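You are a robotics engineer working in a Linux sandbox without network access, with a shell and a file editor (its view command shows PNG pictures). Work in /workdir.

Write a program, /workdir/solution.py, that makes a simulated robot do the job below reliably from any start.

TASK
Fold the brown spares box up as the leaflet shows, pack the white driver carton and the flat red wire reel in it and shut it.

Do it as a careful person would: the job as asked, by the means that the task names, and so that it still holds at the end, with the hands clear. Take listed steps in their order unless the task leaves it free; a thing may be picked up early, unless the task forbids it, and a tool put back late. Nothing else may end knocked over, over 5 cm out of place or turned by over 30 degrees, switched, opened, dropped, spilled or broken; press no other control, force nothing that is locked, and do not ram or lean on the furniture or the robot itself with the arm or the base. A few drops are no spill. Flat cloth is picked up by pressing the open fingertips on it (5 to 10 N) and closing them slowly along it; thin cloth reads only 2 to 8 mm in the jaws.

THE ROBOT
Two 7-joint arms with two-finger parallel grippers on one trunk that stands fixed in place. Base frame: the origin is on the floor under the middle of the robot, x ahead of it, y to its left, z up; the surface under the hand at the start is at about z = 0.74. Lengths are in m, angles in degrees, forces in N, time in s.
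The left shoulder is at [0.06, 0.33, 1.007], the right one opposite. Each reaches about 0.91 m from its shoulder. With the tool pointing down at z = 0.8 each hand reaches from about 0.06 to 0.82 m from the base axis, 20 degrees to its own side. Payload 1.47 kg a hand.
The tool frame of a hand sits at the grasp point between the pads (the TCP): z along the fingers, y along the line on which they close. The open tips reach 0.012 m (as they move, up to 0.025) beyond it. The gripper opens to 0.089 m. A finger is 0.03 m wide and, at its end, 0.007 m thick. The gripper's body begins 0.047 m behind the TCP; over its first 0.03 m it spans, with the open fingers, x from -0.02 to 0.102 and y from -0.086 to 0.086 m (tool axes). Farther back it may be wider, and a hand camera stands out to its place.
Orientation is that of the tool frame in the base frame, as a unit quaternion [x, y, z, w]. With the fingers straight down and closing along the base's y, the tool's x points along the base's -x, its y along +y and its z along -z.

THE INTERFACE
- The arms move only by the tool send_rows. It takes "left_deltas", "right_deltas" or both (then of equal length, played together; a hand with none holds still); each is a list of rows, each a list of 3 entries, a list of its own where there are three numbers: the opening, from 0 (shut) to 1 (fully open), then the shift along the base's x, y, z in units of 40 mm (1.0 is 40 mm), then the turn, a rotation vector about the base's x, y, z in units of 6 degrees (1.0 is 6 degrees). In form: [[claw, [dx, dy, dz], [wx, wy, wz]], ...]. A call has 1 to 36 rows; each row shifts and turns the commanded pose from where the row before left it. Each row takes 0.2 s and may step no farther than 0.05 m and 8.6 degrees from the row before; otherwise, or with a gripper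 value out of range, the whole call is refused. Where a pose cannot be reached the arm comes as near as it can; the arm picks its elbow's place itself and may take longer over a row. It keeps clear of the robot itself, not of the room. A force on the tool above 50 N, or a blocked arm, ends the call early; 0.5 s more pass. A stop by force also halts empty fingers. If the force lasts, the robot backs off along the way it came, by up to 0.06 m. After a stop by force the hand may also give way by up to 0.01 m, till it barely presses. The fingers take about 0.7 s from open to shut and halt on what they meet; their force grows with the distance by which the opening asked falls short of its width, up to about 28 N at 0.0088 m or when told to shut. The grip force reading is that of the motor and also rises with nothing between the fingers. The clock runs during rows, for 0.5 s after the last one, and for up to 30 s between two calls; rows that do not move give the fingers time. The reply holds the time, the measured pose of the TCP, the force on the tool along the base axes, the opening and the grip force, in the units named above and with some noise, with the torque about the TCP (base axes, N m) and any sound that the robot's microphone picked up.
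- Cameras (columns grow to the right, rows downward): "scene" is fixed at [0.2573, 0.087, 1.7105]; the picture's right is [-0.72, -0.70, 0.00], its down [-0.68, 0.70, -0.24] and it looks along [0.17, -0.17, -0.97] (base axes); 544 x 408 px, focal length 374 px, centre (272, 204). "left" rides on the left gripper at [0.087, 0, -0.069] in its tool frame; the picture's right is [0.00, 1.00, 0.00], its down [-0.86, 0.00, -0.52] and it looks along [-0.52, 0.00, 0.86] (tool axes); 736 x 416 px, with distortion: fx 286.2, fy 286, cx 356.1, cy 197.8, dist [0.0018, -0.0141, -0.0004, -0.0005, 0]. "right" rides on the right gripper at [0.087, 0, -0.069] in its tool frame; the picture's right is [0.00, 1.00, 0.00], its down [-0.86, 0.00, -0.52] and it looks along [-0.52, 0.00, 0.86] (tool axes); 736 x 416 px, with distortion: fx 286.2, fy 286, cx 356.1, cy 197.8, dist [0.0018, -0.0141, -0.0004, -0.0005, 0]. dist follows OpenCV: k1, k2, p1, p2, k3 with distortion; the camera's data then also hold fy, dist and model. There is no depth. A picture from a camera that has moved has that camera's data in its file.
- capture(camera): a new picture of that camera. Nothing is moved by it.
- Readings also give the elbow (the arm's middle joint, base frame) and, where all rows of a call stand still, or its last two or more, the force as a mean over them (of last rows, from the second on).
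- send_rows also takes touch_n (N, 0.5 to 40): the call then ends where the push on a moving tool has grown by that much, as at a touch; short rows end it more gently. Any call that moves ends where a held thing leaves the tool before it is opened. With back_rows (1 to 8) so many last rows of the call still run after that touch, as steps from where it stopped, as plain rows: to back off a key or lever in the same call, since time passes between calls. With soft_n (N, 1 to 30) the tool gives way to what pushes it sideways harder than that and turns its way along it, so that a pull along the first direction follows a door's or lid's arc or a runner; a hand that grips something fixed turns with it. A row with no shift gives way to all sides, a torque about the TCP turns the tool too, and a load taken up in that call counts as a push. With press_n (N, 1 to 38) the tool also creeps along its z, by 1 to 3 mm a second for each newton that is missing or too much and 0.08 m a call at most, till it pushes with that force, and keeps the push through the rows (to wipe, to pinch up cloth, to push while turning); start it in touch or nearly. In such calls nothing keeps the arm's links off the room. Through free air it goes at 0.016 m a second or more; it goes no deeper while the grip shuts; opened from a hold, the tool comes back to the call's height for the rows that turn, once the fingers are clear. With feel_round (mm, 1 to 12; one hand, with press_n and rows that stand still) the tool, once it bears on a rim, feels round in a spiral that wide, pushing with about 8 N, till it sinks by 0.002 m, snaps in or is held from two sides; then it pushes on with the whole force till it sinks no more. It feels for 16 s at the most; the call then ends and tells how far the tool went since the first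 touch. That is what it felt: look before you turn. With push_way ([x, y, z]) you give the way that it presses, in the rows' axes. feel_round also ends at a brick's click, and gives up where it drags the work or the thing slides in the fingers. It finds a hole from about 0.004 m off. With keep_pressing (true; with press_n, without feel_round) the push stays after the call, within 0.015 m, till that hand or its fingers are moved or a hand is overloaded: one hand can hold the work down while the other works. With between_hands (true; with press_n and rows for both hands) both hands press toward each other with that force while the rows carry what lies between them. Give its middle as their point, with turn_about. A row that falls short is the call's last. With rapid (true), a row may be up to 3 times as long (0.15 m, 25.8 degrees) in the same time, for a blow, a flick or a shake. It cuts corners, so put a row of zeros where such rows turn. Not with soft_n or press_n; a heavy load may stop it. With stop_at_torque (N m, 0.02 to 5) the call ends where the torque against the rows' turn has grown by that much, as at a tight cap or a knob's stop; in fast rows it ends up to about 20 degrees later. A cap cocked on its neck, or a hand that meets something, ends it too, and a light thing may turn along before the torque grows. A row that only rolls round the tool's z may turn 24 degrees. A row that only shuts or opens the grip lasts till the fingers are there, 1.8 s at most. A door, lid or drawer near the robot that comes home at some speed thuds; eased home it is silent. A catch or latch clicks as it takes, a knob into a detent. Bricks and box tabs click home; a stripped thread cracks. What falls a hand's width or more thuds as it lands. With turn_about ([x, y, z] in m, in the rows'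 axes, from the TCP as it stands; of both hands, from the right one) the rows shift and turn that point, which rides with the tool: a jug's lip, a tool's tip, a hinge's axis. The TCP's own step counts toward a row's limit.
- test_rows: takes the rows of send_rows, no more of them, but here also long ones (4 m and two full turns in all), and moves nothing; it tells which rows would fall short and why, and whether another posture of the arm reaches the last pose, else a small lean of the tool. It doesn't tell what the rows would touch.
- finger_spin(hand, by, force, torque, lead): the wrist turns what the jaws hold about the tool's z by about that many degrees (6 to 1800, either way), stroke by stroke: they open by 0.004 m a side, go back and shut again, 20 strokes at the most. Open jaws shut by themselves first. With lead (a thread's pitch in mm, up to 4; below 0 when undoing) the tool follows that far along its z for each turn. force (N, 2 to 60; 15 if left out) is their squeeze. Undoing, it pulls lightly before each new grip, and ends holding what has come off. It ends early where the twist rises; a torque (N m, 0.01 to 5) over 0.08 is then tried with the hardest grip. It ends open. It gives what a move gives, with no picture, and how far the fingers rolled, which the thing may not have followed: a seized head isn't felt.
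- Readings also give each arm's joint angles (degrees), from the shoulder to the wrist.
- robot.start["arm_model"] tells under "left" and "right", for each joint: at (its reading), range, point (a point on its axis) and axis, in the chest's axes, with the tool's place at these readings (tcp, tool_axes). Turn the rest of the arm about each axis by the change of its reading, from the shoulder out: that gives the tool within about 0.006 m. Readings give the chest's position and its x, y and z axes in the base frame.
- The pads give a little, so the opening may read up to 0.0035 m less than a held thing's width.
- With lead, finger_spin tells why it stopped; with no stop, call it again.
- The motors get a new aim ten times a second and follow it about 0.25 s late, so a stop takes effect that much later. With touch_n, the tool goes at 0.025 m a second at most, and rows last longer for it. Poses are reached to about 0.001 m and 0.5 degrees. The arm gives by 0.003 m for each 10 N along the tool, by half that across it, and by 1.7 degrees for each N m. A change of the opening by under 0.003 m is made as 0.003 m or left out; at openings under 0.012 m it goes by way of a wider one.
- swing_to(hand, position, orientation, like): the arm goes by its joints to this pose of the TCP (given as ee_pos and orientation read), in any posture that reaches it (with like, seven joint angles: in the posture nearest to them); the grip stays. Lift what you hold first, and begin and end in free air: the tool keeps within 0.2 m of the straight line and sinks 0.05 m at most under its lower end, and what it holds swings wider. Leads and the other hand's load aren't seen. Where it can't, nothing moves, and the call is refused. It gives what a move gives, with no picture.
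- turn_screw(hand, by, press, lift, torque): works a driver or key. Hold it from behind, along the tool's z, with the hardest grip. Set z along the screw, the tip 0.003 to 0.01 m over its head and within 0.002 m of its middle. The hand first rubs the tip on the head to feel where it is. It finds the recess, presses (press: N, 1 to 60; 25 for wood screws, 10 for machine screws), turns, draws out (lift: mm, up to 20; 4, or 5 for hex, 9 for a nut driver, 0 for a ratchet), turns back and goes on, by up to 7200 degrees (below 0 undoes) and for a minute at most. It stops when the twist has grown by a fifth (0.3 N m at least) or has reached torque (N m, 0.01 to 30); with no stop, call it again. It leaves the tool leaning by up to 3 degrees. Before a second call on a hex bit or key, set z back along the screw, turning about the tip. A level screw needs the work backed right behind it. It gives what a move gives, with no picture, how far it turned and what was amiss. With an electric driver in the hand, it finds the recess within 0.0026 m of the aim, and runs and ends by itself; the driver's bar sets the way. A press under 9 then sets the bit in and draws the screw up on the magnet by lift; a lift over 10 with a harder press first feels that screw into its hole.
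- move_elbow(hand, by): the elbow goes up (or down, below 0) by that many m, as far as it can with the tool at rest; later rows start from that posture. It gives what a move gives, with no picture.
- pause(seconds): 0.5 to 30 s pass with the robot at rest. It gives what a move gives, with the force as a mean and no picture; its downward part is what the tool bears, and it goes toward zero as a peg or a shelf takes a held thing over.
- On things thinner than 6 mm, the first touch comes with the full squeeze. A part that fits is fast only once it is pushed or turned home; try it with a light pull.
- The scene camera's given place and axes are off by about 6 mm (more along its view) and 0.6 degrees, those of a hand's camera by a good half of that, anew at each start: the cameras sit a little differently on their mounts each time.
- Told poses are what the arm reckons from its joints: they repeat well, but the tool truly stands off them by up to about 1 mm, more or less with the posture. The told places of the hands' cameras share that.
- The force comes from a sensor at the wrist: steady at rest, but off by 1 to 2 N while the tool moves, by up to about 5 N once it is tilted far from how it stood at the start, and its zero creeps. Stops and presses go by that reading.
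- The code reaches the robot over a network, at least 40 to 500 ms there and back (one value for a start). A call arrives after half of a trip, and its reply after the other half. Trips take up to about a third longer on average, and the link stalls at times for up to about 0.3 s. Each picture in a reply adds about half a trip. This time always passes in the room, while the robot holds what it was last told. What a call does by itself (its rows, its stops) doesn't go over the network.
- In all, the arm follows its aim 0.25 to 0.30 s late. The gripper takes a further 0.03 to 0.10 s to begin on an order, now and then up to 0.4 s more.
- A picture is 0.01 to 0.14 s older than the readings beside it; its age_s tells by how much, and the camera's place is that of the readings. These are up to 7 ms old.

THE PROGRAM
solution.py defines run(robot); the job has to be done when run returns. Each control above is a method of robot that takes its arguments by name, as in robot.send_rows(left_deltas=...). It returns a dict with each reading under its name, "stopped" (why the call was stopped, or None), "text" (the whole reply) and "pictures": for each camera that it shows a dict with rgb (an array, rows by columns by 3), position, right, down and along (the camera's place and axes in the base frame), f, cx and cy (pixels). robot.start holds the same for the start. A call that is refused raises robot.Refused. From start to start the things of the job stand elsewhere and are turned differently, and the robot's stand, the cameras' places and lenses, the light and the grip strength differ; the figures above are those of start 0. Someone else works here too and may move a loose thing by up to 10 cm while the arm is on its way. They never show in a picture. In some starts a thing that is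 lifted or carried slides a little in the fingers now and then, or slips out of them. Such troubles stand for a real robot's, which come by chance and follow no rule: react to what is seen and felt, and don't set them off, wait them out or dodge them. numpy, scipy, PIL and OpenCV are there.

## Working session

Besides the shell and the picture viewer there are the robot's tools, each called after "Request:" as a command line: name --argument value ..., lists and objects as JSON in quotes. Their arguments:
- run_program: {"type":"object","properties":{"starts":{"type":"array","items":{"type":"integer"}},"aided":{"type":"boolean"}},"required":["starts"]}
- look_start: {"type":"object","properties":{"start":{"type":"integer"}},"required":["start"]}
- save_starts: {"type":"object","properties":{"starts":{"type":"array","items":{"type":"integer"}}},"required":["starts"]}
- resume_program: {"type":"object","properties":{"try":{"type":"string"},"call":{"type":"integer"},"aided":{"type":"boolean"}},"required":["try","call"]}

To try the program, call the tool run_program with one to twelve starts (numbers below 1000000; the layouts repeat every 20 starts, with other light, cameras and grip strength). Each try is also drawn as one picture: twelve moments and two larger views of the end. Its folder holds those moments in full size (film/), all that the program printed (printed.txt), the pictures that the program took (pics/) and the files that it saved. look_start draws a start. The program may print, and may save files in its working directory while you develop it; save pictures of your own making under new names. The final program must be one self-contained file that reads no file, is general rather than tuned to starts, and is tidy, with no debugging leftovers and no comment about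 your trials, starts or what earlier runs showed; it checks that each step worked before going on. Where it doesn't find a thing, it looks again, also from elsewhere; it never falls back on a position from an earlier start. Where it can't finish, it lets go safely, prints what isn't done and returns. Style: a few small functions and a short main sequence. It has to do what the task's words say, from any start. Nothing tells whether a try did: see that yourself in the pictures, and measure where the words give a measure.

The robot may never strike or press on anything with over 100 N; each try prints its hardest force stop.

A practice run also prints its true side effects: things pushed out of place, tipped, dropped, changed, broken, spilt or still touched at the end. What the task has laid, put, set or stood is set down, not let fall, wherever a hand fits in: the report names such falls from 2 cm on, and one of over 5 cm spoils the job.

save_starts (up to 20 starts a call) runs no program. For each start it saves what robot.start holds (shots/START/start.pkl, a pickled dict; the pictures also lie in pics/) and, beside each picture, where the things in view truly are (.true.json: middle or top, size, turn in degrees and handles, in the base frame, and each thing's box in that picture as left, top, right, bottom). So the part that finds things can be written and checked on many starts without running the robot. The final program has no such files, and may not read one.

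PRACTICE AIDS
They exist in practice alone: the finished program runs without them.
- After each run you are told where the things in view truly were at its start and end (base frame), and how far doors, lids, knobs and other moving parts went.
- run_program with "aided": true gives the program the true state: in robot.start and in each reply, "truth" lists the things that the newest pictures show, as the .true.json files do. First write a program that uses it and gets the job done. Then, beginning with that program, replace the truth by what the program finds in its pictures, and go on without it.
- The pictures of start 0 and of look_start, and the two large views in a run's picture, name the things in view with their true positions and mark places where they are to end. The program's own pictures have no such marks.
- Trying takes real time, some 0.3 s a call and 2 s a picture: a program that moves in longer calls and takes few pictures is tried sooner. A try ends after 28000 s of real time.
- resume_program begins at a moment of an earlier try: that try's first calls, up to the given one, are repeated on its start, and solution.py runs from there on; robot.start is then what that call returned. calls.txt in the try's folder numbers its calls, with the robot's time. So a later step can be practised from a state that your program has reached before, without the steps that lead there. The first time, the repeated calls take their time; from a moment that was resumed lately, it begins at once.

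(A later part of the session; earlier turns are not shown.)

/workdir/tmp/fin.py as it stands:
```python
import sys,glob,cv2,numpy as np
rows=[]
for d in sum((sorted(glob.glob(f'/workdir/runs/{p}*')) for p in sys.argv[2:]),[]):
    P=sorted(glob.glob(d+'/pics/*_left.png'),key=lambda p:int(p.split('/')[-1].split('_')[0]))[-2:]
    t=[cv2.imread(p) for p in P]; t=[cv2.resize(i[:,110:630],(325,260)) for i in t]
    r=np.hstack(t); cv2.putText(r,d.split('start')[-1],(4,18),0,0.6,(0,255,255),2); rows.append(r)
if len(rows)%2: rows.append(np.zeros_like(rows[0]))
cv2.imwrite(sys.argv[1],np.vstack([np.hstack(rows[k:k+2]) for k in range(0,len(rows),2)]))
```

View /workdir/tmp/fin078.png

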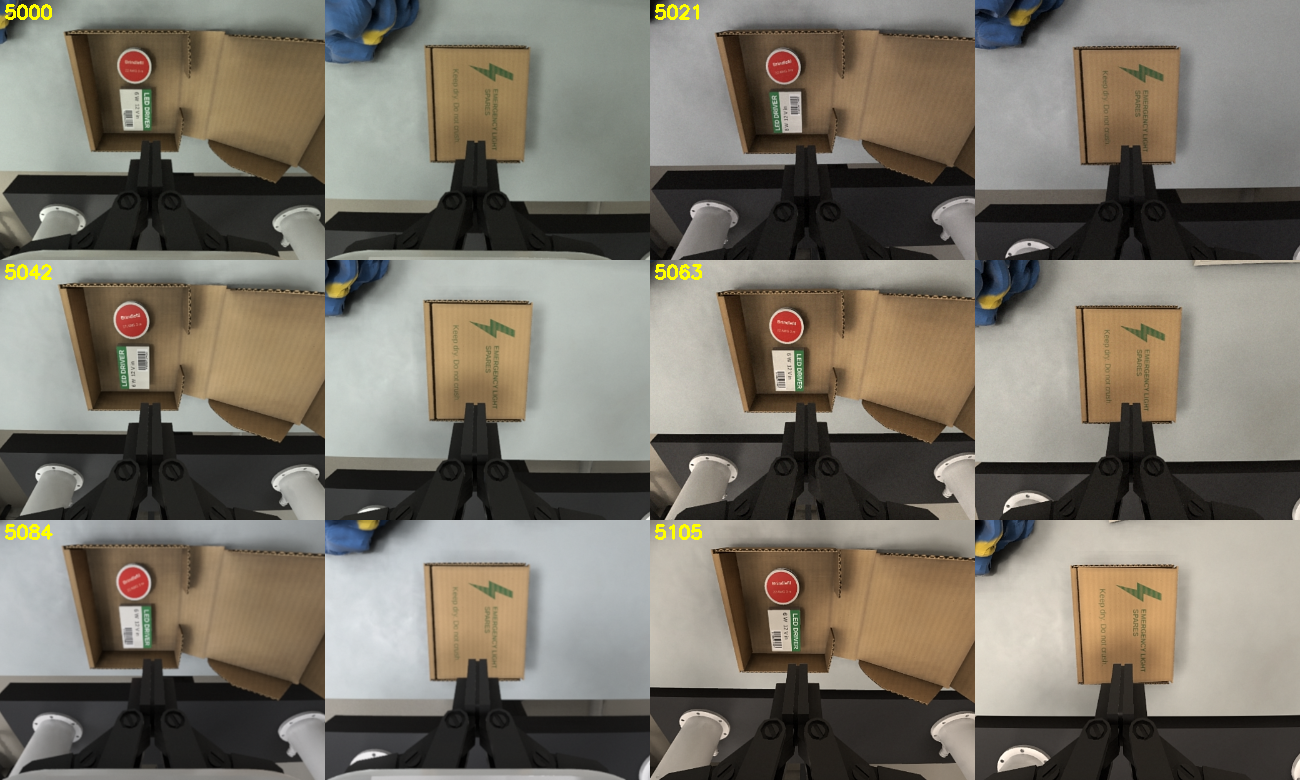

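Request:
run_program --starts '[5126,5147,5168,5189,5210,5231,5252]' --aided false

```text
start 5126: the program ran to its end; ended at 1053 s after 536 calls; force stops 0; side effects: none; picture: runs/079_start5126/film.png
truly, at the start (base frame, m): brown spares box middle [0.413, -0.108, 0.741], turned 160.0 degrees; white driver carton middle [0.335, 0.16, 0.748], turned 133.0 degrees; brown spares box inside top [0.412, -0.11, 0.743], turned 160.0 degrees; flat red wire reel middle [0.447, 0.158, 0.748], turned -82.0 degrees; brown spares box inner wall middle [0.468, 0.048, 0.741], turned to -0.0 degrees (shut 90.0, open 0.0); brown spares box wall top middle [0.458, 0.019, 0.741], turned to -0.0 degrees (shut 90.0, open 0.0); brown spares box right front ear middle [0.335, 0.028, 0.741], turned to -0.0 degrees (shut 90.0, open 0.0); brown spares box front wall middle [0.448, -0.01, 0.741], turned to -0.0 degrees (shut 90.0, open 0.0); brown spares box back wall middle [0.378, -0.207, 0.741], turned to -0.0 degrees (shut 90.0, open 0.0); brown spares box left back ear middle [0.491, -0.245, 0.741], turned to 0.0 degrees (shut 90.0, open 0.0); blue workshop t-shirt middle [0.578, 0.358, 0.784], its own corners (two of the hem, then the upper outer ends) [[0.672, 0.366, 0.744], [0.568, 0.339, 0.742], [0.658, 0.487, 0.752], [0.647, 0.298, 0.741]], the middle of its top edge [0.467, 0.39, 0.744], 12% lying open; brown spares box left side middle [0.525, -0.148, 0.741], turned to -0.0 degrees (shut 90.0, open 0.0); brown spares box lid middle [0.345, -0.3, 0.741], turned to 0.0 degrees (shut 90.0, open 0.0); brown spares box left lid wing middle [0.445, -0.339, 0.741], turned to 0.0 degrees (shut 90.0, open 0.0); box leaflet middle [0.684, -0.089,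 0.873], turned -90.0 degrees; brown spares box right back ear middle [0.266, -0.165, 0.741], turned to 0.0 degrees (shut 90.0, open 0.0)
truly, at the end (base frame, m): brown spares box middle [0.398, 0.111, 0.741], turned -180.0 degrees; brown spares box wall top middle [0.397, 0.184, 0.797], turned to 89.3 degrees (shut 90.0, open 0.0); brown spares box lid middle [0.398, 0.104, 0.796], turned to 92.4 degrees (shut 90.0, open 0.0); brown spares box lid flap middle [0.397, 0.176, 0.773], turned to 87.4 degrees (shut 90.0, open 0.0); brown spares box inner wall middle [0.397, 0.181, 0.769], turned to 90.0 degrees (shut 90.0, open 0.0); brown spares box front wall middle [0.397, 0.188, 0.769], turned to 89.5 degrees (shut 90.0, open 0.0); brown spares box left lid wing middle [0.485, 0.108, 0.775], turned to 88.0 degrees (shut 90.0, open 0.0); brown spares box right lid wing middle [0.31, 0.106, 0.775], turned to 88.0 degrees (shut 90.0, open 0.0); brown spares box left side middle [0.489, 0.112, 0.769], turned to 89.3 degrees (shut 90.0, open 0.0); brown spares box right side middle [0.306, 0.11, 0.769], turned to 89.3 degrees (shut 90.0, open 0.0); brown spares box back wall middle [0.398, 0.033, 0.769], turned to 87.7 degrees (shut 90.0, open 0.0); brown spares box left back ear middle [0.461, 0.038, 0.769], turned to 89.5 degrees (shut 90.0, open 0.0); blue workshop t-shirt middle [0.578, 0.357, 0.783], its own corners (two of the hem, then the upper outer ends) [[0.672, 0.366, 0.744], [0.568, 0.339, 0.742], [0.658, 0.487, 0.752], [0.647, 0.298, 0.741]], the middle of its top edge [0.467, 0.39, 0.744], 12% lying open; box leaflet middle [0.689, -0.089, 0.873], turned -90.0 degrees
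truly, parts that move: brown spares box inner wall turns from 90 (shut) to 0 (open) degrees: -0 at the start, -7.1 to 108.8 on the way, 90 at the end; brown spares box wall top turns from 90 (shut) to 0 (open) degrees: -0 at the start, -0 to 112.6 on the way, 89.3 at the end; brown spares box right front ear turns from 90 (shut) to 0 (open) degrees: -0 at the start, -7 to 164.1 on the way, 89.6 at the end; brown spares box front wall turns from 90 (shut) to 0 (open) degrees: -0 at the start, -0 to 90.9 on the way, 89.5 at the end; brown spares box back wall turns from 90 (shut) to 0 (open) degrees: -0 at the start, -0.2 to 90.5 on the way, 87.7 at the end; brown spares box left back ear turns from 90 (shut) to 0 (open) degrees: 0 at the start, -13.9 to 159.7 on the way, 89.5 at the end; brown spares box left side turns from 90 (shut) to 0 (open) degrees: -0 at the start, -0 to 141.4 on the way, 89.3 at the end; brown spares box lid turns from 90 (shut) to 0 (open) degrees: 0 at the start, -0.4 to 92.4 on the way, 92.4 at the end
The box is folded, packed and shut.

start 5147: the program ran to its end; ended at 1127 s after 557 calls; force stops 0; side effects: none; picture: runs/079_start5147/film.png
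truly, at the start (base frame, m): brown spares box middle [0.408, -0.169, 0.741], turned 164.0 degrees; white driver carton middle [0.329, 0.162, 0.748], turned 166.0 degrees; brown spares box inside top [0.408, -0.171, 0.743], turned 164.0 degrees; flat red wire reel middle [0.417, 0.16, 0.748], turned -88.0 degrees; brown spares box left back ear middle [0.494, -0.301, 0.741], turned to 0.0 degrees (shut 90.0, open 0.0); brown spares box left side middle [0.523, -0.202, 0.741], turned to -0.0 degrees (shut 90.0, open 0.0); box leaflet middle [0.675, -0.111, 0.873], turned -87.0 degrees; brown spares box left lid wing middle [0.455, -0.398, 0.741], turned to 0.0 degrees (shut 90.0, open 0.0); blue workshop t-shirt middle [0.578, 0.358, 0.784], its own corners (two of the hem, then the upper outer ends) [[0.672, 0.366, 0.744], [0.568, 0.339, 0.742], [0.658, 0.487, 0.752], [0.647, 0.298, 0.741]], the middle of its top edge [0.467, 0.39, 0.744], 12% lying open; brown spares box back wall middle [0.38, -0.27, 0.741], turned to -0.0 degrees (shut 90.0, open 0.0); brown spares box left front ear middle [0.551, -0.104, 0.741], turned to -0.0 degrees (shut 90.0, open 0.0); brown spares box lid middle [0.352, -0.365, 0.741], turned to 0.0 degrees (shut 90.0, open 0.0); brown spares box front wall middle [0.437, -0.069, 0.741], turned to -0.0 degrees (shut 90.0, open 0.0); brown spares box wall top middle [0.445, -0.039, 0.741], turned to -0.0 degrees (shut 90.0, open 0.0); brown spares box inner wall middle [0.454, -0.01, 0.741], turned to -0.0 degrees (shut 90.0, open 0.0); brown spares box right back ear middle [0.266, -0.235, 0.741], turned to 0.0 degrees (shut 90.0, open 0.0)
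truly, at the end (base frame, m): brown spares box middle [0.368, 0.113, 0.741], turned 180.0 degrees; brown spares box wall top middle [0.368, 0.187, 0.797], turned to 90.0 degrees (shut 90.0, open 0.0); brown spares box lid middle [0.368, 0.106, 0.797], turned to 92.2 degrees (shut 90.0, open 0.0); brown spares box lid flap middle [0.368, 0.179, 0.774], turned to 87.5 degrees (shut 90.0, open 0.0); brown spares box inner wall middle [0.368, 0.183, 0.769], turned to 89.3 degrees (shut 90.0, open 0.0); brown spares box front wall middle [0.368, 0.19, 0.769], turned to 89.5 degrees (shut 90.0, open 0.0); brown spares box right lid wing middle [0.28, 0.11, 0.776], turned to 88.0 degrees (shut 90.0, open 0.0); brown spares box left lid wing middle [0.455, 0.109, 0.776], turned to 88.0 degrees (shut 90.0, open 0.0); brown spares box right side middle [0.276, 0.114, 0.769], turned to 89.3 degrees (shut 90.0, open 0.0); brown spares box left side middle [0.46, 0.113, 0.769], turned to 89.3 degrees (shut 90.0, open 0.0); brown spares box back wall middle [0.368, 0.036, 0.769], turned to 87.7 degrees (shut 90.0, open 0.0); brown spares box left back ear middle [0.43, 0.04, 0.769], turned to 89.5 degrees (shut 90.0, open 0.0); blue workshop t-shirt middle [0.578, 0.358, 0.784], its own corners (two of the hem, then the upper outer ends) [[0.672, 0.366, 0.744], [0.568, 0.339, 0.742], [0.658, 0.487, 0.752], [0.647, 0.298, 0.741]], the middle of its top edge [0.467, 0.39, 0.744], 12% lying open; box leaflet middle [0.681, -0.111, 0.873], turned -87.0 degrees
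truly, parts that move: brown spares box left back ear turns from 90 (shut) to 0 (open) degrees: 0 at the start, -12.5 to 161.2 on the way, 89.5 at the end; brown spares box left side turns from 90 (shut) to 0 (open) degrees: -0 at the start, -0 to 140.7 on the way, 89.3 at the end; brown spares box left lid wing turns from 90 (shut) to 0 (open) degrees: 0 at the start, 0 to 164.3 on the way, 88 at the end; brown spares box back wall turns from 90 (shut) to 0 (open) degrees: -0 at the start, -0.1 to 90.5 on the way, 87.7 at the end; brown spares box left front ear turns from 90 (shut) to 0 (open) degrees: -0 at the start, -12.5 to 161.1 on the way, 89.6 at the end; brown spares box lid turns from 90 (shut) to 0 (open) degrees: 0 at the start, -0.4 to 92.2 on the way, 92.2 at the end; brown spares box front wall turns from 90 (shut) to 0 (open) degrees: -0 at the start, -0 to 91 on the way, 89.5 at the end; brown spares box wall top turns from 90 (shut) to 0 (open) degrees: -0 at the start, -0 to 113.1 on the way, 90 at the end
The box is folded, packed and shut.

start 5168: the program ran to its end; ended at 1135 s after 583 calls; force stops 0; side effects: none; picture: runs/079_start5168/film.png
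truly, at the start (base frame, m): brown spares box middle [0.418, -0.163, 0.741], turned -168.0 degrees; white driver carton middle [0.311, 0.187, 0.748], turned 74.0 degrees; brown spares box inside top [0.418, -0.165, 0.743], turned -168.0 degrees; flat red wire reel middle [0.412, 0.136, 0.748], turned -71.0 degrees; brown spares box back wall middle [0.439, -0.265, 0.741], turned to -0.0 degrees (shut 90.0, open 0.0); brown spares box left back ear middle [0.555, -0.239, 0.741], turned to 0.0 degrees (shut 90.0, open 0.0); brown spares box left side middle [0.534, -0.138, 0.741], turned to -0.0 degrees (shut 90.0, open 0.0); brown spares box lid middle [0.459, -0.362, 0.741], turned to 0.0 degrees (shut 90.0, open 0.0); box leaflet middle [0.679, -0.114, 0.873], turned -80.0 degrees; brown spares box right back ear middle [0.322, -0.288, 0.741], turned to 0.0 degrees (shut 90.0, open 0.0); brown spares box left lid wing middle [0.566, -0.343, 0.741], turned to 0.0 degrees (shut 90.0, open 0.0); brown spares box right side middle [0.301, -0.187, 0.741], turned to -0.0 degrees (shut 90.0, open 0.0); brown spares box front wall middle [0.396, -0.061, 0.741], turned to -0.0 degrees (shut 90.0, open 0.0); brown spares box right lid wing middle [0.354, -0.387, 0.741], turned to 0.0 degrees (shut 90.0, open 0.0); brown spares box left front ear middle [0.513, -0.038, 0.741], turned to -0.0 degrees (shut 90.0, open 0.0); brown spares box wall top middle [0.39, -0.031, 0.741], turned to -0.0 degrees (shut 90.0, open 0.0)
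truly, at the end (base frame, m): brown spares box middle [0.371, 0.11, 0.741], turned -180.0 degrees; brown spares box wall top middle [0.371, 0.184, 0.797], turned to 88.2 degrees (shut 90.0, open 0.0); brown spares box lid middle [0.371, 0.103, 0.796], turned to 92.5 degrees (shut 90.0, open 0.0); brown spares box lid flap middle [0.371, 0.175, 0.773], turned to 87.3 degrees (shut 90.0, open 0.0); brown spares box inner wall middle [0.371, 0.18, 0.77], turned to 91.0 degrees (shut 90.0, open 0.0); brown spares box front wall middle [0.371, 0.187, 0.769], turned to 89.5 degrees (shut 90.0, open 0.0); brown spares box left lid wing middle [0.459, 0.106, 0.775], turned to 88.0 degrees (shut 90.0, open 0.0); brown spares box right lid wing middle [0.283, 0.106, 0.775], turned to 88.0 degrees (shut 90.0, open 0.0); brown spares box left side middle [0.463, 0.11, 0.769], turned to 89.3 degrees (shut 90.0, open 0.0); brown spares box right side middle [0.279, 0.11, 0.769], turned to 89.3 degrees (shut 90.0, open 0.0); brown spares box back wall middle [0.371, 0.032, 0.769], turned to 87.7 degrees (shut 90.0, open 0.0); brown spares box left back ear middle [0.434, 0.037, 0.769], turned to 89.5 degrees (shut 90.0, open 0.0); blue workshop t-shirt middle [0.578, 0.358, 0.784], its own corners (two of the hem, then the upper outer ends) [[0.672, 0.366, 0.744], [0.568, 0.339, 0.742], [0.658, 0.487, 0.752], [0.647, 0.298, 0.741]], the middle of its top edge [0.467, 0.39, 0.744], 12% lying open; box leaflet middle [0.679, -0.114, 0.873], turned -80.0 degrees
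truly, parts that move: brown spares box back wall turns from 90 (shut) to 0 (open) degrees: -0 at the start, -0.5 to 90.5 on the way, 87.7 at the end; brown spares box left back ear turns from 90 (shut) to 0 (open) degrees: 0 at the start, -17 to 160.8 on the way, 89.5 at the end; brown spares box left side turns from 90 (shut) to 0 (open) degrees: -0 at the start, -0 to 142.3 on the way, 89.3 at the end; brown spares box lid turns from 90 (shut) to 0 (open) degrees: 0 at the start, -0.2 to 92.5 on the way, 92.5 at the end; brown spares box right back ear turns from 90 (shut) to 0 (open) degrees: 0 at the start, -7.5 to 162.3 on the way, 89.5 at the end; brown spares box left lid wing turns from 90 (shut) to 0 (open) degrees: 0 at the start, 0 to 164 on the way, 88 at the end; brown spares box right side turns from 90 (shut) to 0 (open) degrees: -0 at the start, -0 to 138.3 on the way, 89.3 at the end; brown spares box front wall turns from 90 (shut) to 0 (open) degrees: -0 at the start, -0.1 to 91 on the way, 89.5 at the end
Trouble: the box is not where it was.
The box is folded, packed and shut.

start 5189: the program ran to its end; ended at 1181 s after 553 calls; force stops 0; side effects: none; picture: runs/079_start5189/film.png
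truly, at the start (base frame, m): brown spares box middle [0.452, -0.196, 0.741], turned -174.0 degrees; white driver carton middle [0.394, 0.1, 0.748], turned -145.0 degrees; brown spares box inside top [0.452, -0.198, 0.743], turned -174.0 degrees; flat red wire reel middle [0.51, 0.074, 0.748], turned -86.0 degrees; brown spares box right side middle [0.334, -0.208, 0.741], turned to -0.0 degrees (shut 90.0, open 0.0); brown spares box back wall middle [0.463, -0.3, 0.741], turned to -0.0 degrees (shut 90.0, open 0.0); brown spares box front wall middle [0.442, -0.093, 0.741], turned to -0.0 degrees (shut 90.0, open 0.0); brown spares box right back ear middle [0.344, -0.31, 0.741], turned to 0.0 degrees (shut 90.0, open 0.0); brown spares box right front ear middle [0.324, -0.106, 0.741], turned to -0.0 degrees (shut 90.0, open 0.0); brown spares box wall top middle [0.439, -0.062, 0.741], turned to -0.0 degrees (shut 90.0, open 0.0); brown spares box left side middle [0.571, -0.184, 0.741], turned to -0.0 degrees (shut 90.0, open 0.0); brown spares box inner wall middle [0.436, -0.032, 0.741], turned to -0.0 degrees (shut 90.0, open 0.0); brown spares box left back ear middle [0.581, -0.286, 0.741], turned to 0.0 degrees (shut 90.0, open 0.0); brown spares box left front ear middle [0.56, -0.082, 0.741], turned to -0.0 degrees (shut 90.0, open 0.0); brown spares box lid middle [0.473, -0.399, 0.741], turned to 0.0 degrees (shut 90.0, open 0.0); brown spares box right lid wing middle [0.366, -0.413, 0.741], turned to 0.0 degrees (shut 90.0, open 0.0)
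truly, at the end (base frame, m): brown spares box middle [0.437, 0.111, 0.741], turned 180.0 degrees; brown spares box wall top middle [0.438, 0.184, 0.797], turned to 88.4 degrees (shut 90.0, open 0.0); brown spares box lid middle [0.437, 0.104, 0.795], turned to 93.0 degrees (shut 90.0, open 0.0); brown spares box lid flap middle [0.438, 0.176, 0.771], turned to 86.8 degrees (shut 90.0, open 0.0); brown spares box inner wall middle [0.438, 0.18, 0.77], turned to 90.9 degrees (shut 90.0, open 0.0); brown spares box front wall middle [0.438, 0.188, 0.769], turned to 89.5 degrees (shut 90.0, open 0.0); brown spares box left lid wing middle [0.525, 0.106, 0.774], turned to 88.1 degrees (shut 90.0, open 0.0); brown spares box right lid wing middle [0.35, 0.107, 0.774], turned to 88.1 degrees (shut 90.0, open 0.0); brown spares box left side middle [0.529, 0.11, 0.769], turned to 89.4 degrees (shut 90.0, open 0.0); brown spares box right side middle [0.346, 0.111, 0.769], turned to 89.4 degrees (shut 90.0, open 0.0); brown spares box back wall middle [0.437, 0.033, 0.769], turned to 87.7 degrees (shut 90.0, open 0.0); blue workshop t-shirt middle [0.628, 0.307, 0.783], its own corners (two of the hem, then the upper outer ends) [[0.722, 0.316, 0.744], [0.618, 0.289, 0.742], [0.707, 0.438, 0.752], [0.697, 0.248, 0.741]], the middle of its top edge [0.517, 0.34, 0.744], 12% lying open; box leaflet middle [0.732, -0.152, 0.873], turned -91.0 degrees
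truly, parts that move: brown spares box right side turns from 90 (shut) to 0 (open) degrees: -0 at the start, -0 to 138.5 on the way, 89.4 at the end; brown spares box back wall turns from 90 (shut) to 0 (open) degrees: -0 at the start, -0.6 to 90.5 on the way, 87.7 at the end; brown spares box front wall turns from 90 (shut) to 0 (open) degrees: -0 at the start, -0.1 to 90.9 on the way, 89.5 at the end; brown spares box right back ear turns from 90 (shut) to 0 (open) degrees: 0 at the start, -7.8 to 161.6 on the way, 89.4 at the end; brown spares box right front ear turns from 90 (shut) to 0 (open) degrees: -0 at the start, -7.8 to 158.3 on the way, 89.6 at the end; brown spares box wall top turns from 90 (shut) to 0 (open) degrees: -0 at the start, -0 to 108.7 on the way, 88.4 at the end; brown spares box left side turns from 90 (shut) to 0 (open) degrees: -0 at the start, -0 to 141.1 on the way, 89.4 at the end; brown spares box inner wall turns from 90 (shut) to 0 (open) degrees: -0 at the start, -7.1 to 107.3 on the way, 90.9 at the end
The box is folded, packed and shut.

start 5210: the program ran to its end; ended at 1118 s after 547 calls; force stops 0; side effects: none; picture: runs/079_start5210/film.png
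truly, at the start (base frame, m): brown spares box middle [0.415, -0.068, 0.741], turned 177.0 degrees; white driver carton middle [0.332, 0.226, 0.748], turned -3.0 degrees; brown spares box inside top [0.415, -0.07, 0.743], turned 177.0 degrees; flat red wire reel middle [0.435, 0.183, 0.748], turned -95.0 degrees; box leaflet middle [0.682, -0.063, 0.873], turned -100.0 degrees; brown spares box left lid wing middle [0.511, -0.281, 0.741], turned to 0.0 degrees (shut 90.0, open 0.0); brown spares box left back ear middle [0.528, -0.177, 0.741], turned to 0.0 degrees (shut 90.0, open 0.0); brown spares box left side middle [0.534, -0.075, 0.741], turned to -0.0 degrees (shut 90.0, open 0.0); brown spares box lid middle [0.403, -0.271, 0.741], turned to 0.0 degrees (shut 90.0, open 0.0); brown spares box back wall middle [0.409, -0.172, 0.741], turned to -0.0 degrees (shut 90.0, open 0.0); brown spares box inner wall middle [0.425, 0.097, 0.741], turned to -0.0 degrees (shut 90.0, open 0.0); brown spares box wall top middle [0.423, 0.067, 0.741], turned to -0.0 degrees (shut 90.0, open 0.0); brown spares box lid flap middle [0.398, -0.365, 0.741], turned to 0.0 degrees (shut 90.0, open 0.0); brown spares box front wall middle [0.421, 0.036, 0.741], turned to -0.0 degrees (shut 90.0, open 0.0); blue workshop t-shirt middle [0.578, 0.408, 0.784], its own corners (two of the hem, then the upper outer ends) [[0.672, 0.416, 0.744], [0.568, 0.389, 0.742], [0.658, 0.537, 0.752], [0.647, 0.348, 0.741]], the middle of its top edge [0.467, 0.44, 0.744], 12% lying open; brown spares box right front ear middle [0.302, 0.041, 0.741], turned to -0.0 degrees (shut 90.0, open 0.0)
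truly, at the end (base frame, m): brown spares box middle [0.398, 0.11, 0.741], turned -180.0 degrees; brown spares box wall top middle [0.398, 0.184, 0.797], turned to 89.2 degrees (shut 90.0, open 0.0); brown spares box lid middle [0.398, 0.103, 0.796], turned to 92.9 degrees (shut 90.0, open 0.0); brown spares box lid flap middle [0.398, 0.175, 0.772], turned to 86.9 degrees (shut 90.0, open 0.0); brown spares box inner wall middle [0.398, 0.18, 0.77], turned to 90.1 degrees (shut 90.0, open 0.0); brown spares box front wall middle [0.398, 0.187, 0.769], turned to 89.5 degrees (shut 90.0, open 0.0); brown spares box left lid wing middle [0.486, 0.107, 0.775], turned to 88.1 degrees (shut 90.0, open 0.0); brown spares box right lid wing middle [0.311, 0.105, 0.775], turned to 88.1 degrees (shut 90.0, open 0.0); brown spares box left side middle [0.49, 0.111, 0.769], turned to 89.4 degrees (shut 90.0, open 0.0); brown spares box right side middle [0.306, 0.109, 0.769], turned to 89.4 degrees (shut 90.0, open 0.0); brown spares box back wall middle [0.399, 0.032, 0.769], turned to 87.7 degrees (shut 90.0, open 0.0); brown spares box left back ear middle [0.461, 0.037, 0.769], turned to 89.5 degrees (shut 90.0, open 0.0); blue workshop t-shirt middle [0.578, 0.408, 0.784], its own corners (two of the hem, then the upper outer ends) [[0.672, 0.416, 0.744], [0.568, 0.389, 0.742], [0.658, 0.537, 0.752], [0.647, 0.348, 0.741]], the middle of its top edge [0.467, 0.44, 0.744], 12% lying open; box leaflet middle [0.682, -0.063, 0.873], turned -100.0 degrees
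truly, parts that move: brown spares box left lid wing turns from 90 (shut) to 0 (open) degrees: 0 at the start, 0 to 164.1 on the way, 88.1 at the end; brown spares box left back ear turns from 90 (shut) to 0 (open) degrees: 0 at the start, -14.9 to 157.5 on the way, 89.5 at the end; brown spares box left side turns from 90 (shut) to 0 (open) degrees: -0 at the start, -0 to 141.9 on the way, 89.4 at the end; brown spares box lid turns from 90 (shut) to 0 (open) degrees: 0 at the start, -0.2 to 92.9 on the way, 92.9 at the end; brown spares box back wall turns from 90 (shut) to 0 (open) degrees: -0 at the start, -0.5 to 90.5 on the way, 87.7 at the end; brown spares box inner wall turns from 90 (shut) to 0 (open) degrees: -0 at the start, -7 to 108.8 on the way, 90.1 at the end; brown spares box wall top turns from 90 (shut) to 0 (open) degrees: -0 at the start, -0 to 110.9 on the way, 89.2 at the end; brown spares box lid flap turns from 90 (shut) to 0 (open) degrees: 0 at the start, 0 to 117.1 on the way, 86.9 at the end
The box is folded, packed and shut.

start 5231: the program ran to its end; ended at 1168 s after 556 calls; force stops 0; side effects: none; picture: runs/079_start5231/film.png
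truly, at the start (base frame, m): brown spares box middle [0.402, -0.114, 0.741], turned 155.0 degrees; white driver carton middle [0.301, 0.177, 0.748], turned -15.0 degrees; brown spares box inside top [0.401, -0.116, 0.743], turned 155.0 degrees; flat red wire reel middle [0.415, 0.142, 0.748], turned -90.0 degrees; box leaflet middle [0.669, -0.181, 0.873], turned -96.0 degrees; brown spares box left back ear middle [0.466, -0.258, 0.741], turned to 0.0 degrees (shut 90.0, open 0.0); brown spares box left side middle [0.51, -0.165, 0.741], turned to -0.0 degrees (shut 90.0, open 0.0); brown spares box left lid wing middle [0.411, -0.347, 0.741], turned to 0.0 degrees (shut 90.0, open 0.0); brown spares box inner wall middle [0.473, 0.036, 0.741], turned to -0.0 degrees (shut 90.0, open 0.0); brown spares box wall top middle [0.46, 0.008, 0.741], turned to -0.0 degrees (shut 90.0, open 0.0); brown spares box left front ear middle [0.553, -0.072, 0.741], turned to -0.0 degrees (shut 90.0, open 0.0); brown spares box right front ear middle [0.338, 0.03, 0.741], turned to -0.0 degrees (shut 90.0, open 0.0); brown spares box back wall middle [0.357, -0.208, 0.741], turned to -0.0 degrees (shut 90.0, open 0.0); brown spares box front wall middle [0.446, -0.02, 0.741], turned to -0.0 degrees (shut 90.0, open 0.0); brown spares box lid middle [0.315, -0.298, 0.741], turned to 0.0 degrees (shut 90.0, open 0.0); blue workshop t-shirt middle [0.578, 0.358, 0.784], its own corners (two of the hem, then the upper outer ends) [[0.672, 0.366, 0.744], [0.568, 0.339, 0.742], [0.658, 0.487, 0.752], [0.647, 0.298, 0.741]], the middle of its top edge [0.467, 0.39, 0.744], 12% lying open
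truly, at the end (base frame, m): brown spares box middle [0.406, 0.111, 0.741], turned -179.0 degrees; brown spares box wall top middle [0.405, 0.184, 0.797], turned to 88.3 degrees (shut 90.0, open 0.0); brown spares box lid middle [0.406, 0.104, 0.796], turned to 92.9 degrees (shut 90.0, open 0.0); brown spares box lid flap middle [0.405, 0.176, 0.772], turned to 86.9 degrees (shut 90.0, open 0.0); brown spares box inner wall middle [0.405, 0.181, 0.77], turned to 90.9 degrees (shut 90.0, open 0.0); brown spares box front wall middle [0.405, 0.188, 0.769], turned to 89.5 degrees (shut 90.0, open 0.0); brown spares box right lid wing middle [0.318, 0.106, 0.775], turned to 88.1 degrees (shut 90.0, open 0.0); brown spares box left lid wing middle [0.493, 0.108, 0.775], turned to 88.1 degrees (shut 90.0, open 0.0); brown spares box right side middle [0.314, 0.11, 0.769], turned to 89.4 degrees (shut 90.0, open 0.0); brown spares box left side middle [0.497, 0.112, 0.769], turned to 89.4 degrees (shut 90.0, open 0.0); brown spares box back wall middle [0.406, 0.033, 0.769], turned to 87.7 degrees (shut 90.0, open 0.0); brown spares box left back ear middle [0.469, 0.038, 0.769], turned to 89.6 degrees (shut 90.0, open 0.0); blue workshop t-shirt middle [0.578, 0.357, 0.783], its own corners (two of the hem, then the upper outer ends) [[0.672, 0.366, 0.744], [0.568, 0.339, 0.742], [0.658, 0.487, 0.752], [0.647, 0.298, 0.741]], the middle of its top edge [0.467, 0.39, 0.744], 12% lying open; box leaflet middle [0.672, -0.182, 0.873], turned -96.0 degrees
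truly, parts that move: brown spares box left back ear turns from 90 (shut) to 0 (open) degrees: 0 at the start, -14.2 to 161.1 on the way, 89.6 at the end; brown spares box left side turns from 90 (shut) to 0 (open) degrees: -0 at the start, -0 to 141.6 on the way, 89.4 at the end; brown spares box left lid wing turns from 90 (shut) to 0 (open) degrees: 0 at the start, 0 to 163.1 on the way, 88.1 at the end; brown spares box inner wall turns from 90 (shut) to 0 (open) degrees: -0 at the start, -7.3 to 108.1 on the way, 90.9 at the end; brown spares box wall top turns from 90 (shut) to 0 (open) degrees: -0 at the start, -0 to 109.6 on the way, 88.3 at the end; brown spares box left front ear turns from 90 (shut) to 0 (open) degrees: -0 at the start, -14.2 to 166.7 on the way, 89.6 at the end; brown spares box right front ear turns from 90 (shut) to 0 (open) degrees: -0 at the start, -10.9 to 162.1 on the way, 89.6 at the end; brown spares box back wall turns from 90 (shut) to 0 (open) degrees: -0 at the start, -0.3 to 90.5 on the way, 87.7 at the end
The box is folded, packed and shut.

start 5252: the program ran to its end; ended at 1033 s after 524 calls; force stops 0; side effects: none; picture: runs/079_start5252/film.png
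truly, at the start (base frame, m): brown spares box middle [0.456, -0.031, 0.741], turned 173.0 degrees; white driver carton middle [0.394, 0.244, 0.748], turned -33.0 degrees; brown spares box inside top [0.455, -0.032, 0.743], turned 173.0 degrees; flat red wire reel middle [0.518, 0.227, 0.748], turned -86.0 degrees; brown spares box back wall middle [0.443, -0.134, 0.741], turned to -0.0 degrees (shut 90.0, open 0.0); brown spares box left back ear middle [0.561, -0.147, 0.741], turned to 0.0 degrees (shut 90.0, open 0.0); brown spares box right back ear middle [0.325, -0.118, 0.741], turned to 0.0 degrees (shut 90.0, open 0.0); brown spares box left side middle [0.574, -0.045, 0.741], turned to -0.0 degrees (shut 90.0, open 0.0); brown spares box lid middle [0.431, -0.232, 0.741], turned to 0.0 degrees (shut 90.0, open 0.0); brown spares box right side middle [0.337, -0.016, 0.741], turned to -0.0 degrees (shut 90.0, open 0.0); brown spares box front wall middle [0.468, 0.073, 0.741], turned to -0.0 degrees (shut 90.0, open 0.0); brown spares box left lid wing middle [0.537, -0.249, 0.741], turned to 0.0 degrees (shut 90.0, open 0.0); brown spares box right lid wing middle [0.323, -0.223, 0.741], turned to 0.0 degrees (shut 90.0, open 0.0); brown spares box wall top middle [0.472, 0.103, 0.741], turned to -0.0 degrees (shut 90.0, open 0.0); brown spares box left front ear middle [0.586, 0.057, 0.741], turned to -0.0 degrees (shut 90.0, open 0.0); brown spares box right front ear middle [0.35, 0.086, 0.741], turned to -0.0 degrees (shut 90.0, open 0.0)
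truly, at the end (base frame, m): brown spares box middle [0.453, 0.11, 0.741], turned 180.0 degrees; brown spares box wall top middle [0.453, 0.184, 0.797], turned to 88.3 degrees (shut 90.0, open 0.0); brown spares box lid middle [0.453, 0.103, 0.796], turned to 92.7 degrees (shut 90.0, open 0.0); brown spares box lid flap middle [0.453, 0.175, 0.772], turned to 87.1 degrees (shut 90.0, open 0.0); brown spares box inner wall middle [0.453, 0.18, 0.77], turned to 91.0 degrees (shut 90.0, open 0.0); brown spares box front wall middle [0.453, 0.187, 0.769], turned to 89.5 degrees (shut 90.0, open 0.0); brown spares box left lid wing middle [0.541, 0.106, 0.775], turned to 88.1 degrees (shut 90.0, open 0.0); brown spares box right lid wing middle [0.365, 0.107, 0.775], turned to 88.1 degrees (shut 90.0, open 0.0); brown spares box left side middle [0.545, 0.11, 0.769], turned to 89.4 degrees (shut 90.0, open 0.0); brown spares box right side middle [0.361, 0.11, 0.769], turned to 89.3 degrees (shut 90.0, open 0.0); brown spares box back wall middle [0.453, 0.033, 0.769], turned to 87.7 degrees (shut 90.0, open 0.0); blue workshop t-shirt middle [0.628, 0.408, 0.784], its own corners (two of the hem, then the upper outer ends) [[0.722, 0.416, 0.744], [0.618, 0.389, 0.742], [0.708, 0.537, 0.752], [0.697, 0.348, 0.741]], the middle of its top edge [0.517, 0.44, 0.744], 12% lying open; box leaflet middle [0.74, -0.061, 0.873], turned -94.0 degrees
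truly, parts that move: brown spares box back wall turns from 90 (shut) to 0 (open) degrees: -0 at the start, -0.3 to 90.5 on the way, 87.7 at the end; brown spares box left back ear turns from 90 (shut) to 0 (open) degrees: 0 at the start, -13.9 to 158.1 on the way, 89.6 at the end; brown spares box right back ear turns from 90 (shut) to 0 (open) degrees: 0 at the start, -8.3 to 161.8 on the way, 89.4 at the end; brown spares box left side turns from 90 (shut) to 0 (open) degrees: -0 at the start, -0 to 141.4 on the way, 89.4 at the end; brown spares box lid turns from 90 (shut) to 0 (open) degrees: 0 at the start, -0.2 to 92.7 on the way, 92.7 at the end; brown spares box right side turns from 90 (shut) to 0 (open) degrees: -0 at the start, -0 to 138.7 on the way, 89.3 at the end; brown spares box front wall turns from 90 (shut) to 0 (open) degrees: -0 at the start, -0.1 to 90.9 on the way, 89.5 at the end; brown spares box left lid wing turns from 90 (shut) to 0 (open) degrees: 0 at the start, 0 to 164.9 on the way, 88.1 at the end
The box is folded, packed and shut.
```

```bash
cd /workdir && python3 tmp/fin.py tmp/fin079.png 079; grep -nE "swing_to|capture" runs/079_start5168/calls.txt | cut -c1-110 | tail -45
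```

```text
53:53 81.4 s capture
55:55 82.5 s capture
62:62 91.3 s capture
77:77 118.0 s capture
81:81 123.1 s capture
96:96 149.0 s capture
99:99 153.6 s swing_to
104:104 160.4 s swing_to
107:107 163.2 s capture
109:109 164.3 s capture
123:123 192.2 s capture
143:143 251.3 s capture
151:151 264.2 s capture
162:162 285.9 s capture
175:175 312.1 s capture
195:195 371.6 s capture
203:203 389.7 s capture
212:212 412.2 s capture
230:230 454.1 s capture
241:241 480.5 s capture
249:249 494.2 s capture
275:275 547.9 s capture
328:328 657.6 s capture
346:346 690.2 s capture
371:371 738.9 s capture
384:384 767.1 s capture
394:394 784.2 s capture
399:399 791.2 s capture
414:414 818.5 s capture
423:423 831.1 s swing_to
428:428 838.0 s swing_to
431:431 840.8 s capture
433:433 842.0 s capture
445:445 869.4 s capture
450:450 876.4 s capture
468:468 912.5 s capture
474:474 922.6 s capture
492:492 959.3 s capture
501:501 974.1 s capture
505:505 980.6 s capture
520:520 1009.9 s capture
524:524 1015.2 s capture
539:539 1048.2 s capture
544:544 1052.6 s capture
574:574 1118.3 s capture
```

View /workdir/tmp/fin079.png

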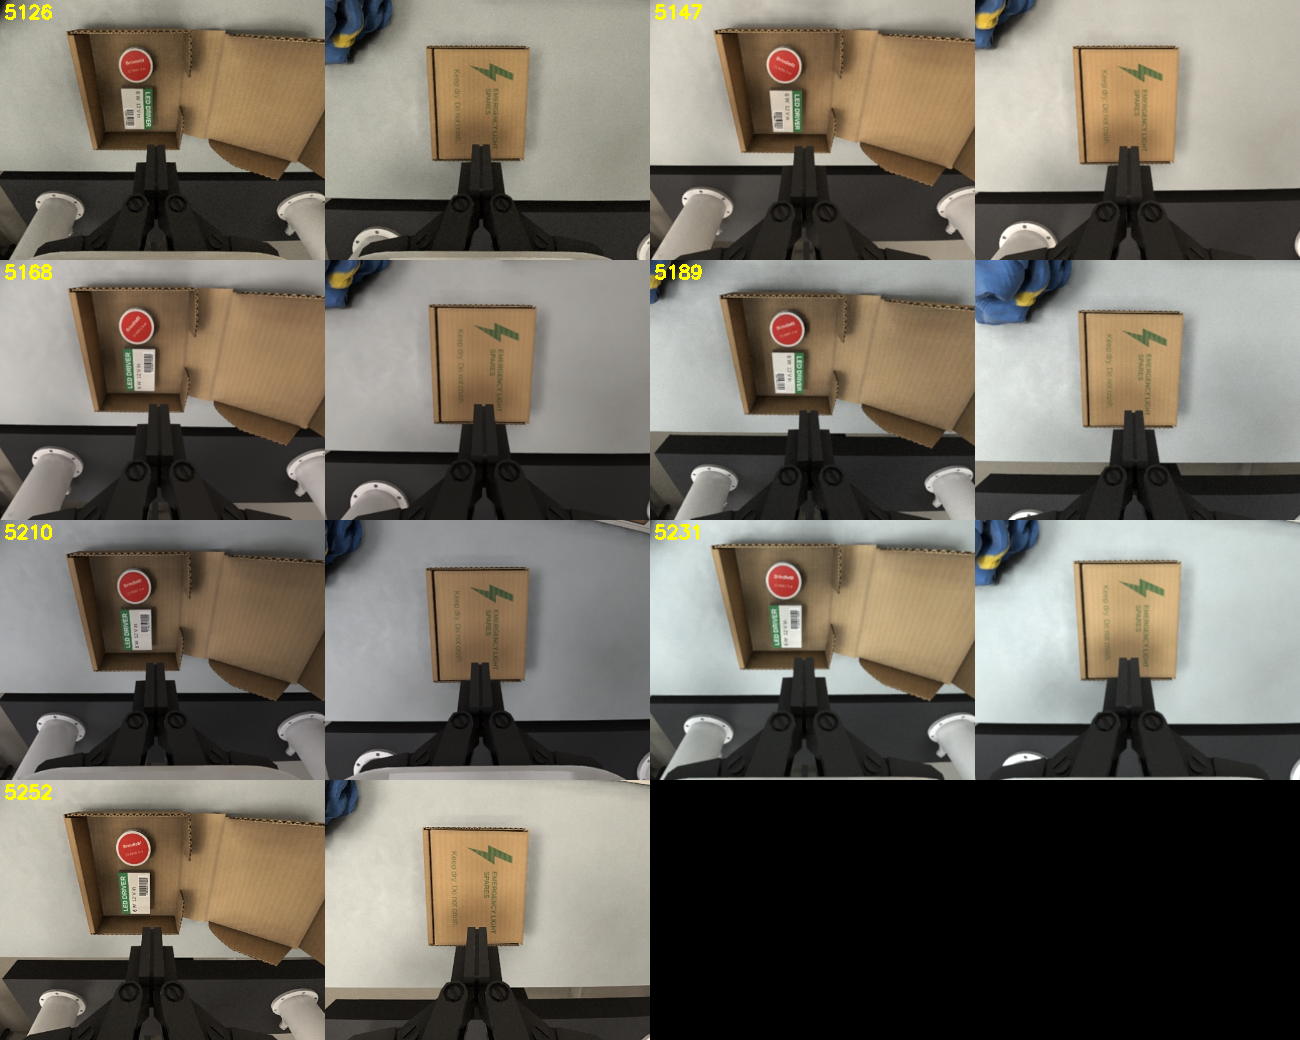

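```bash
cd /workdir && ls runs/079_start5168/pics | grep png | sort -n | tail -22 | tr '\n' ' '; python3 - <<'E'
import glob,cv2,numpy as np
P=sorted(glob.glob('/workdir/runs/079_start5168/pics/*.png'),key=lambda p:int(p.split('/')[-1].split('_')[0]))
P=P[-18:-9]
t=[]
for p in P:
    i=cv2.resize(cv2.imread(p),(490,277)); cv2.putText(i,p.split('/')[-1],(4,18),0,0.6,(0,255,255),2); t.append(i)
cv2.imwrite('/workdir/tmp/t5168.png',np.vstack([np.hstack(t[k:k+3]) for k in (0,3,6)]))
E
```

```text
320_left.png 377_right.png 395_right.png 422_right.png 436_right.png 446_right.png 451_right.png 467_right.png 484_left.png 486_right.png 499_right.png 504_right.png 523_right.png 529_right.png 548_right.png 557_left.png 561_left.png 577_left.png 581_left.png 597_left.png 602_left.png 633_left.png 
```

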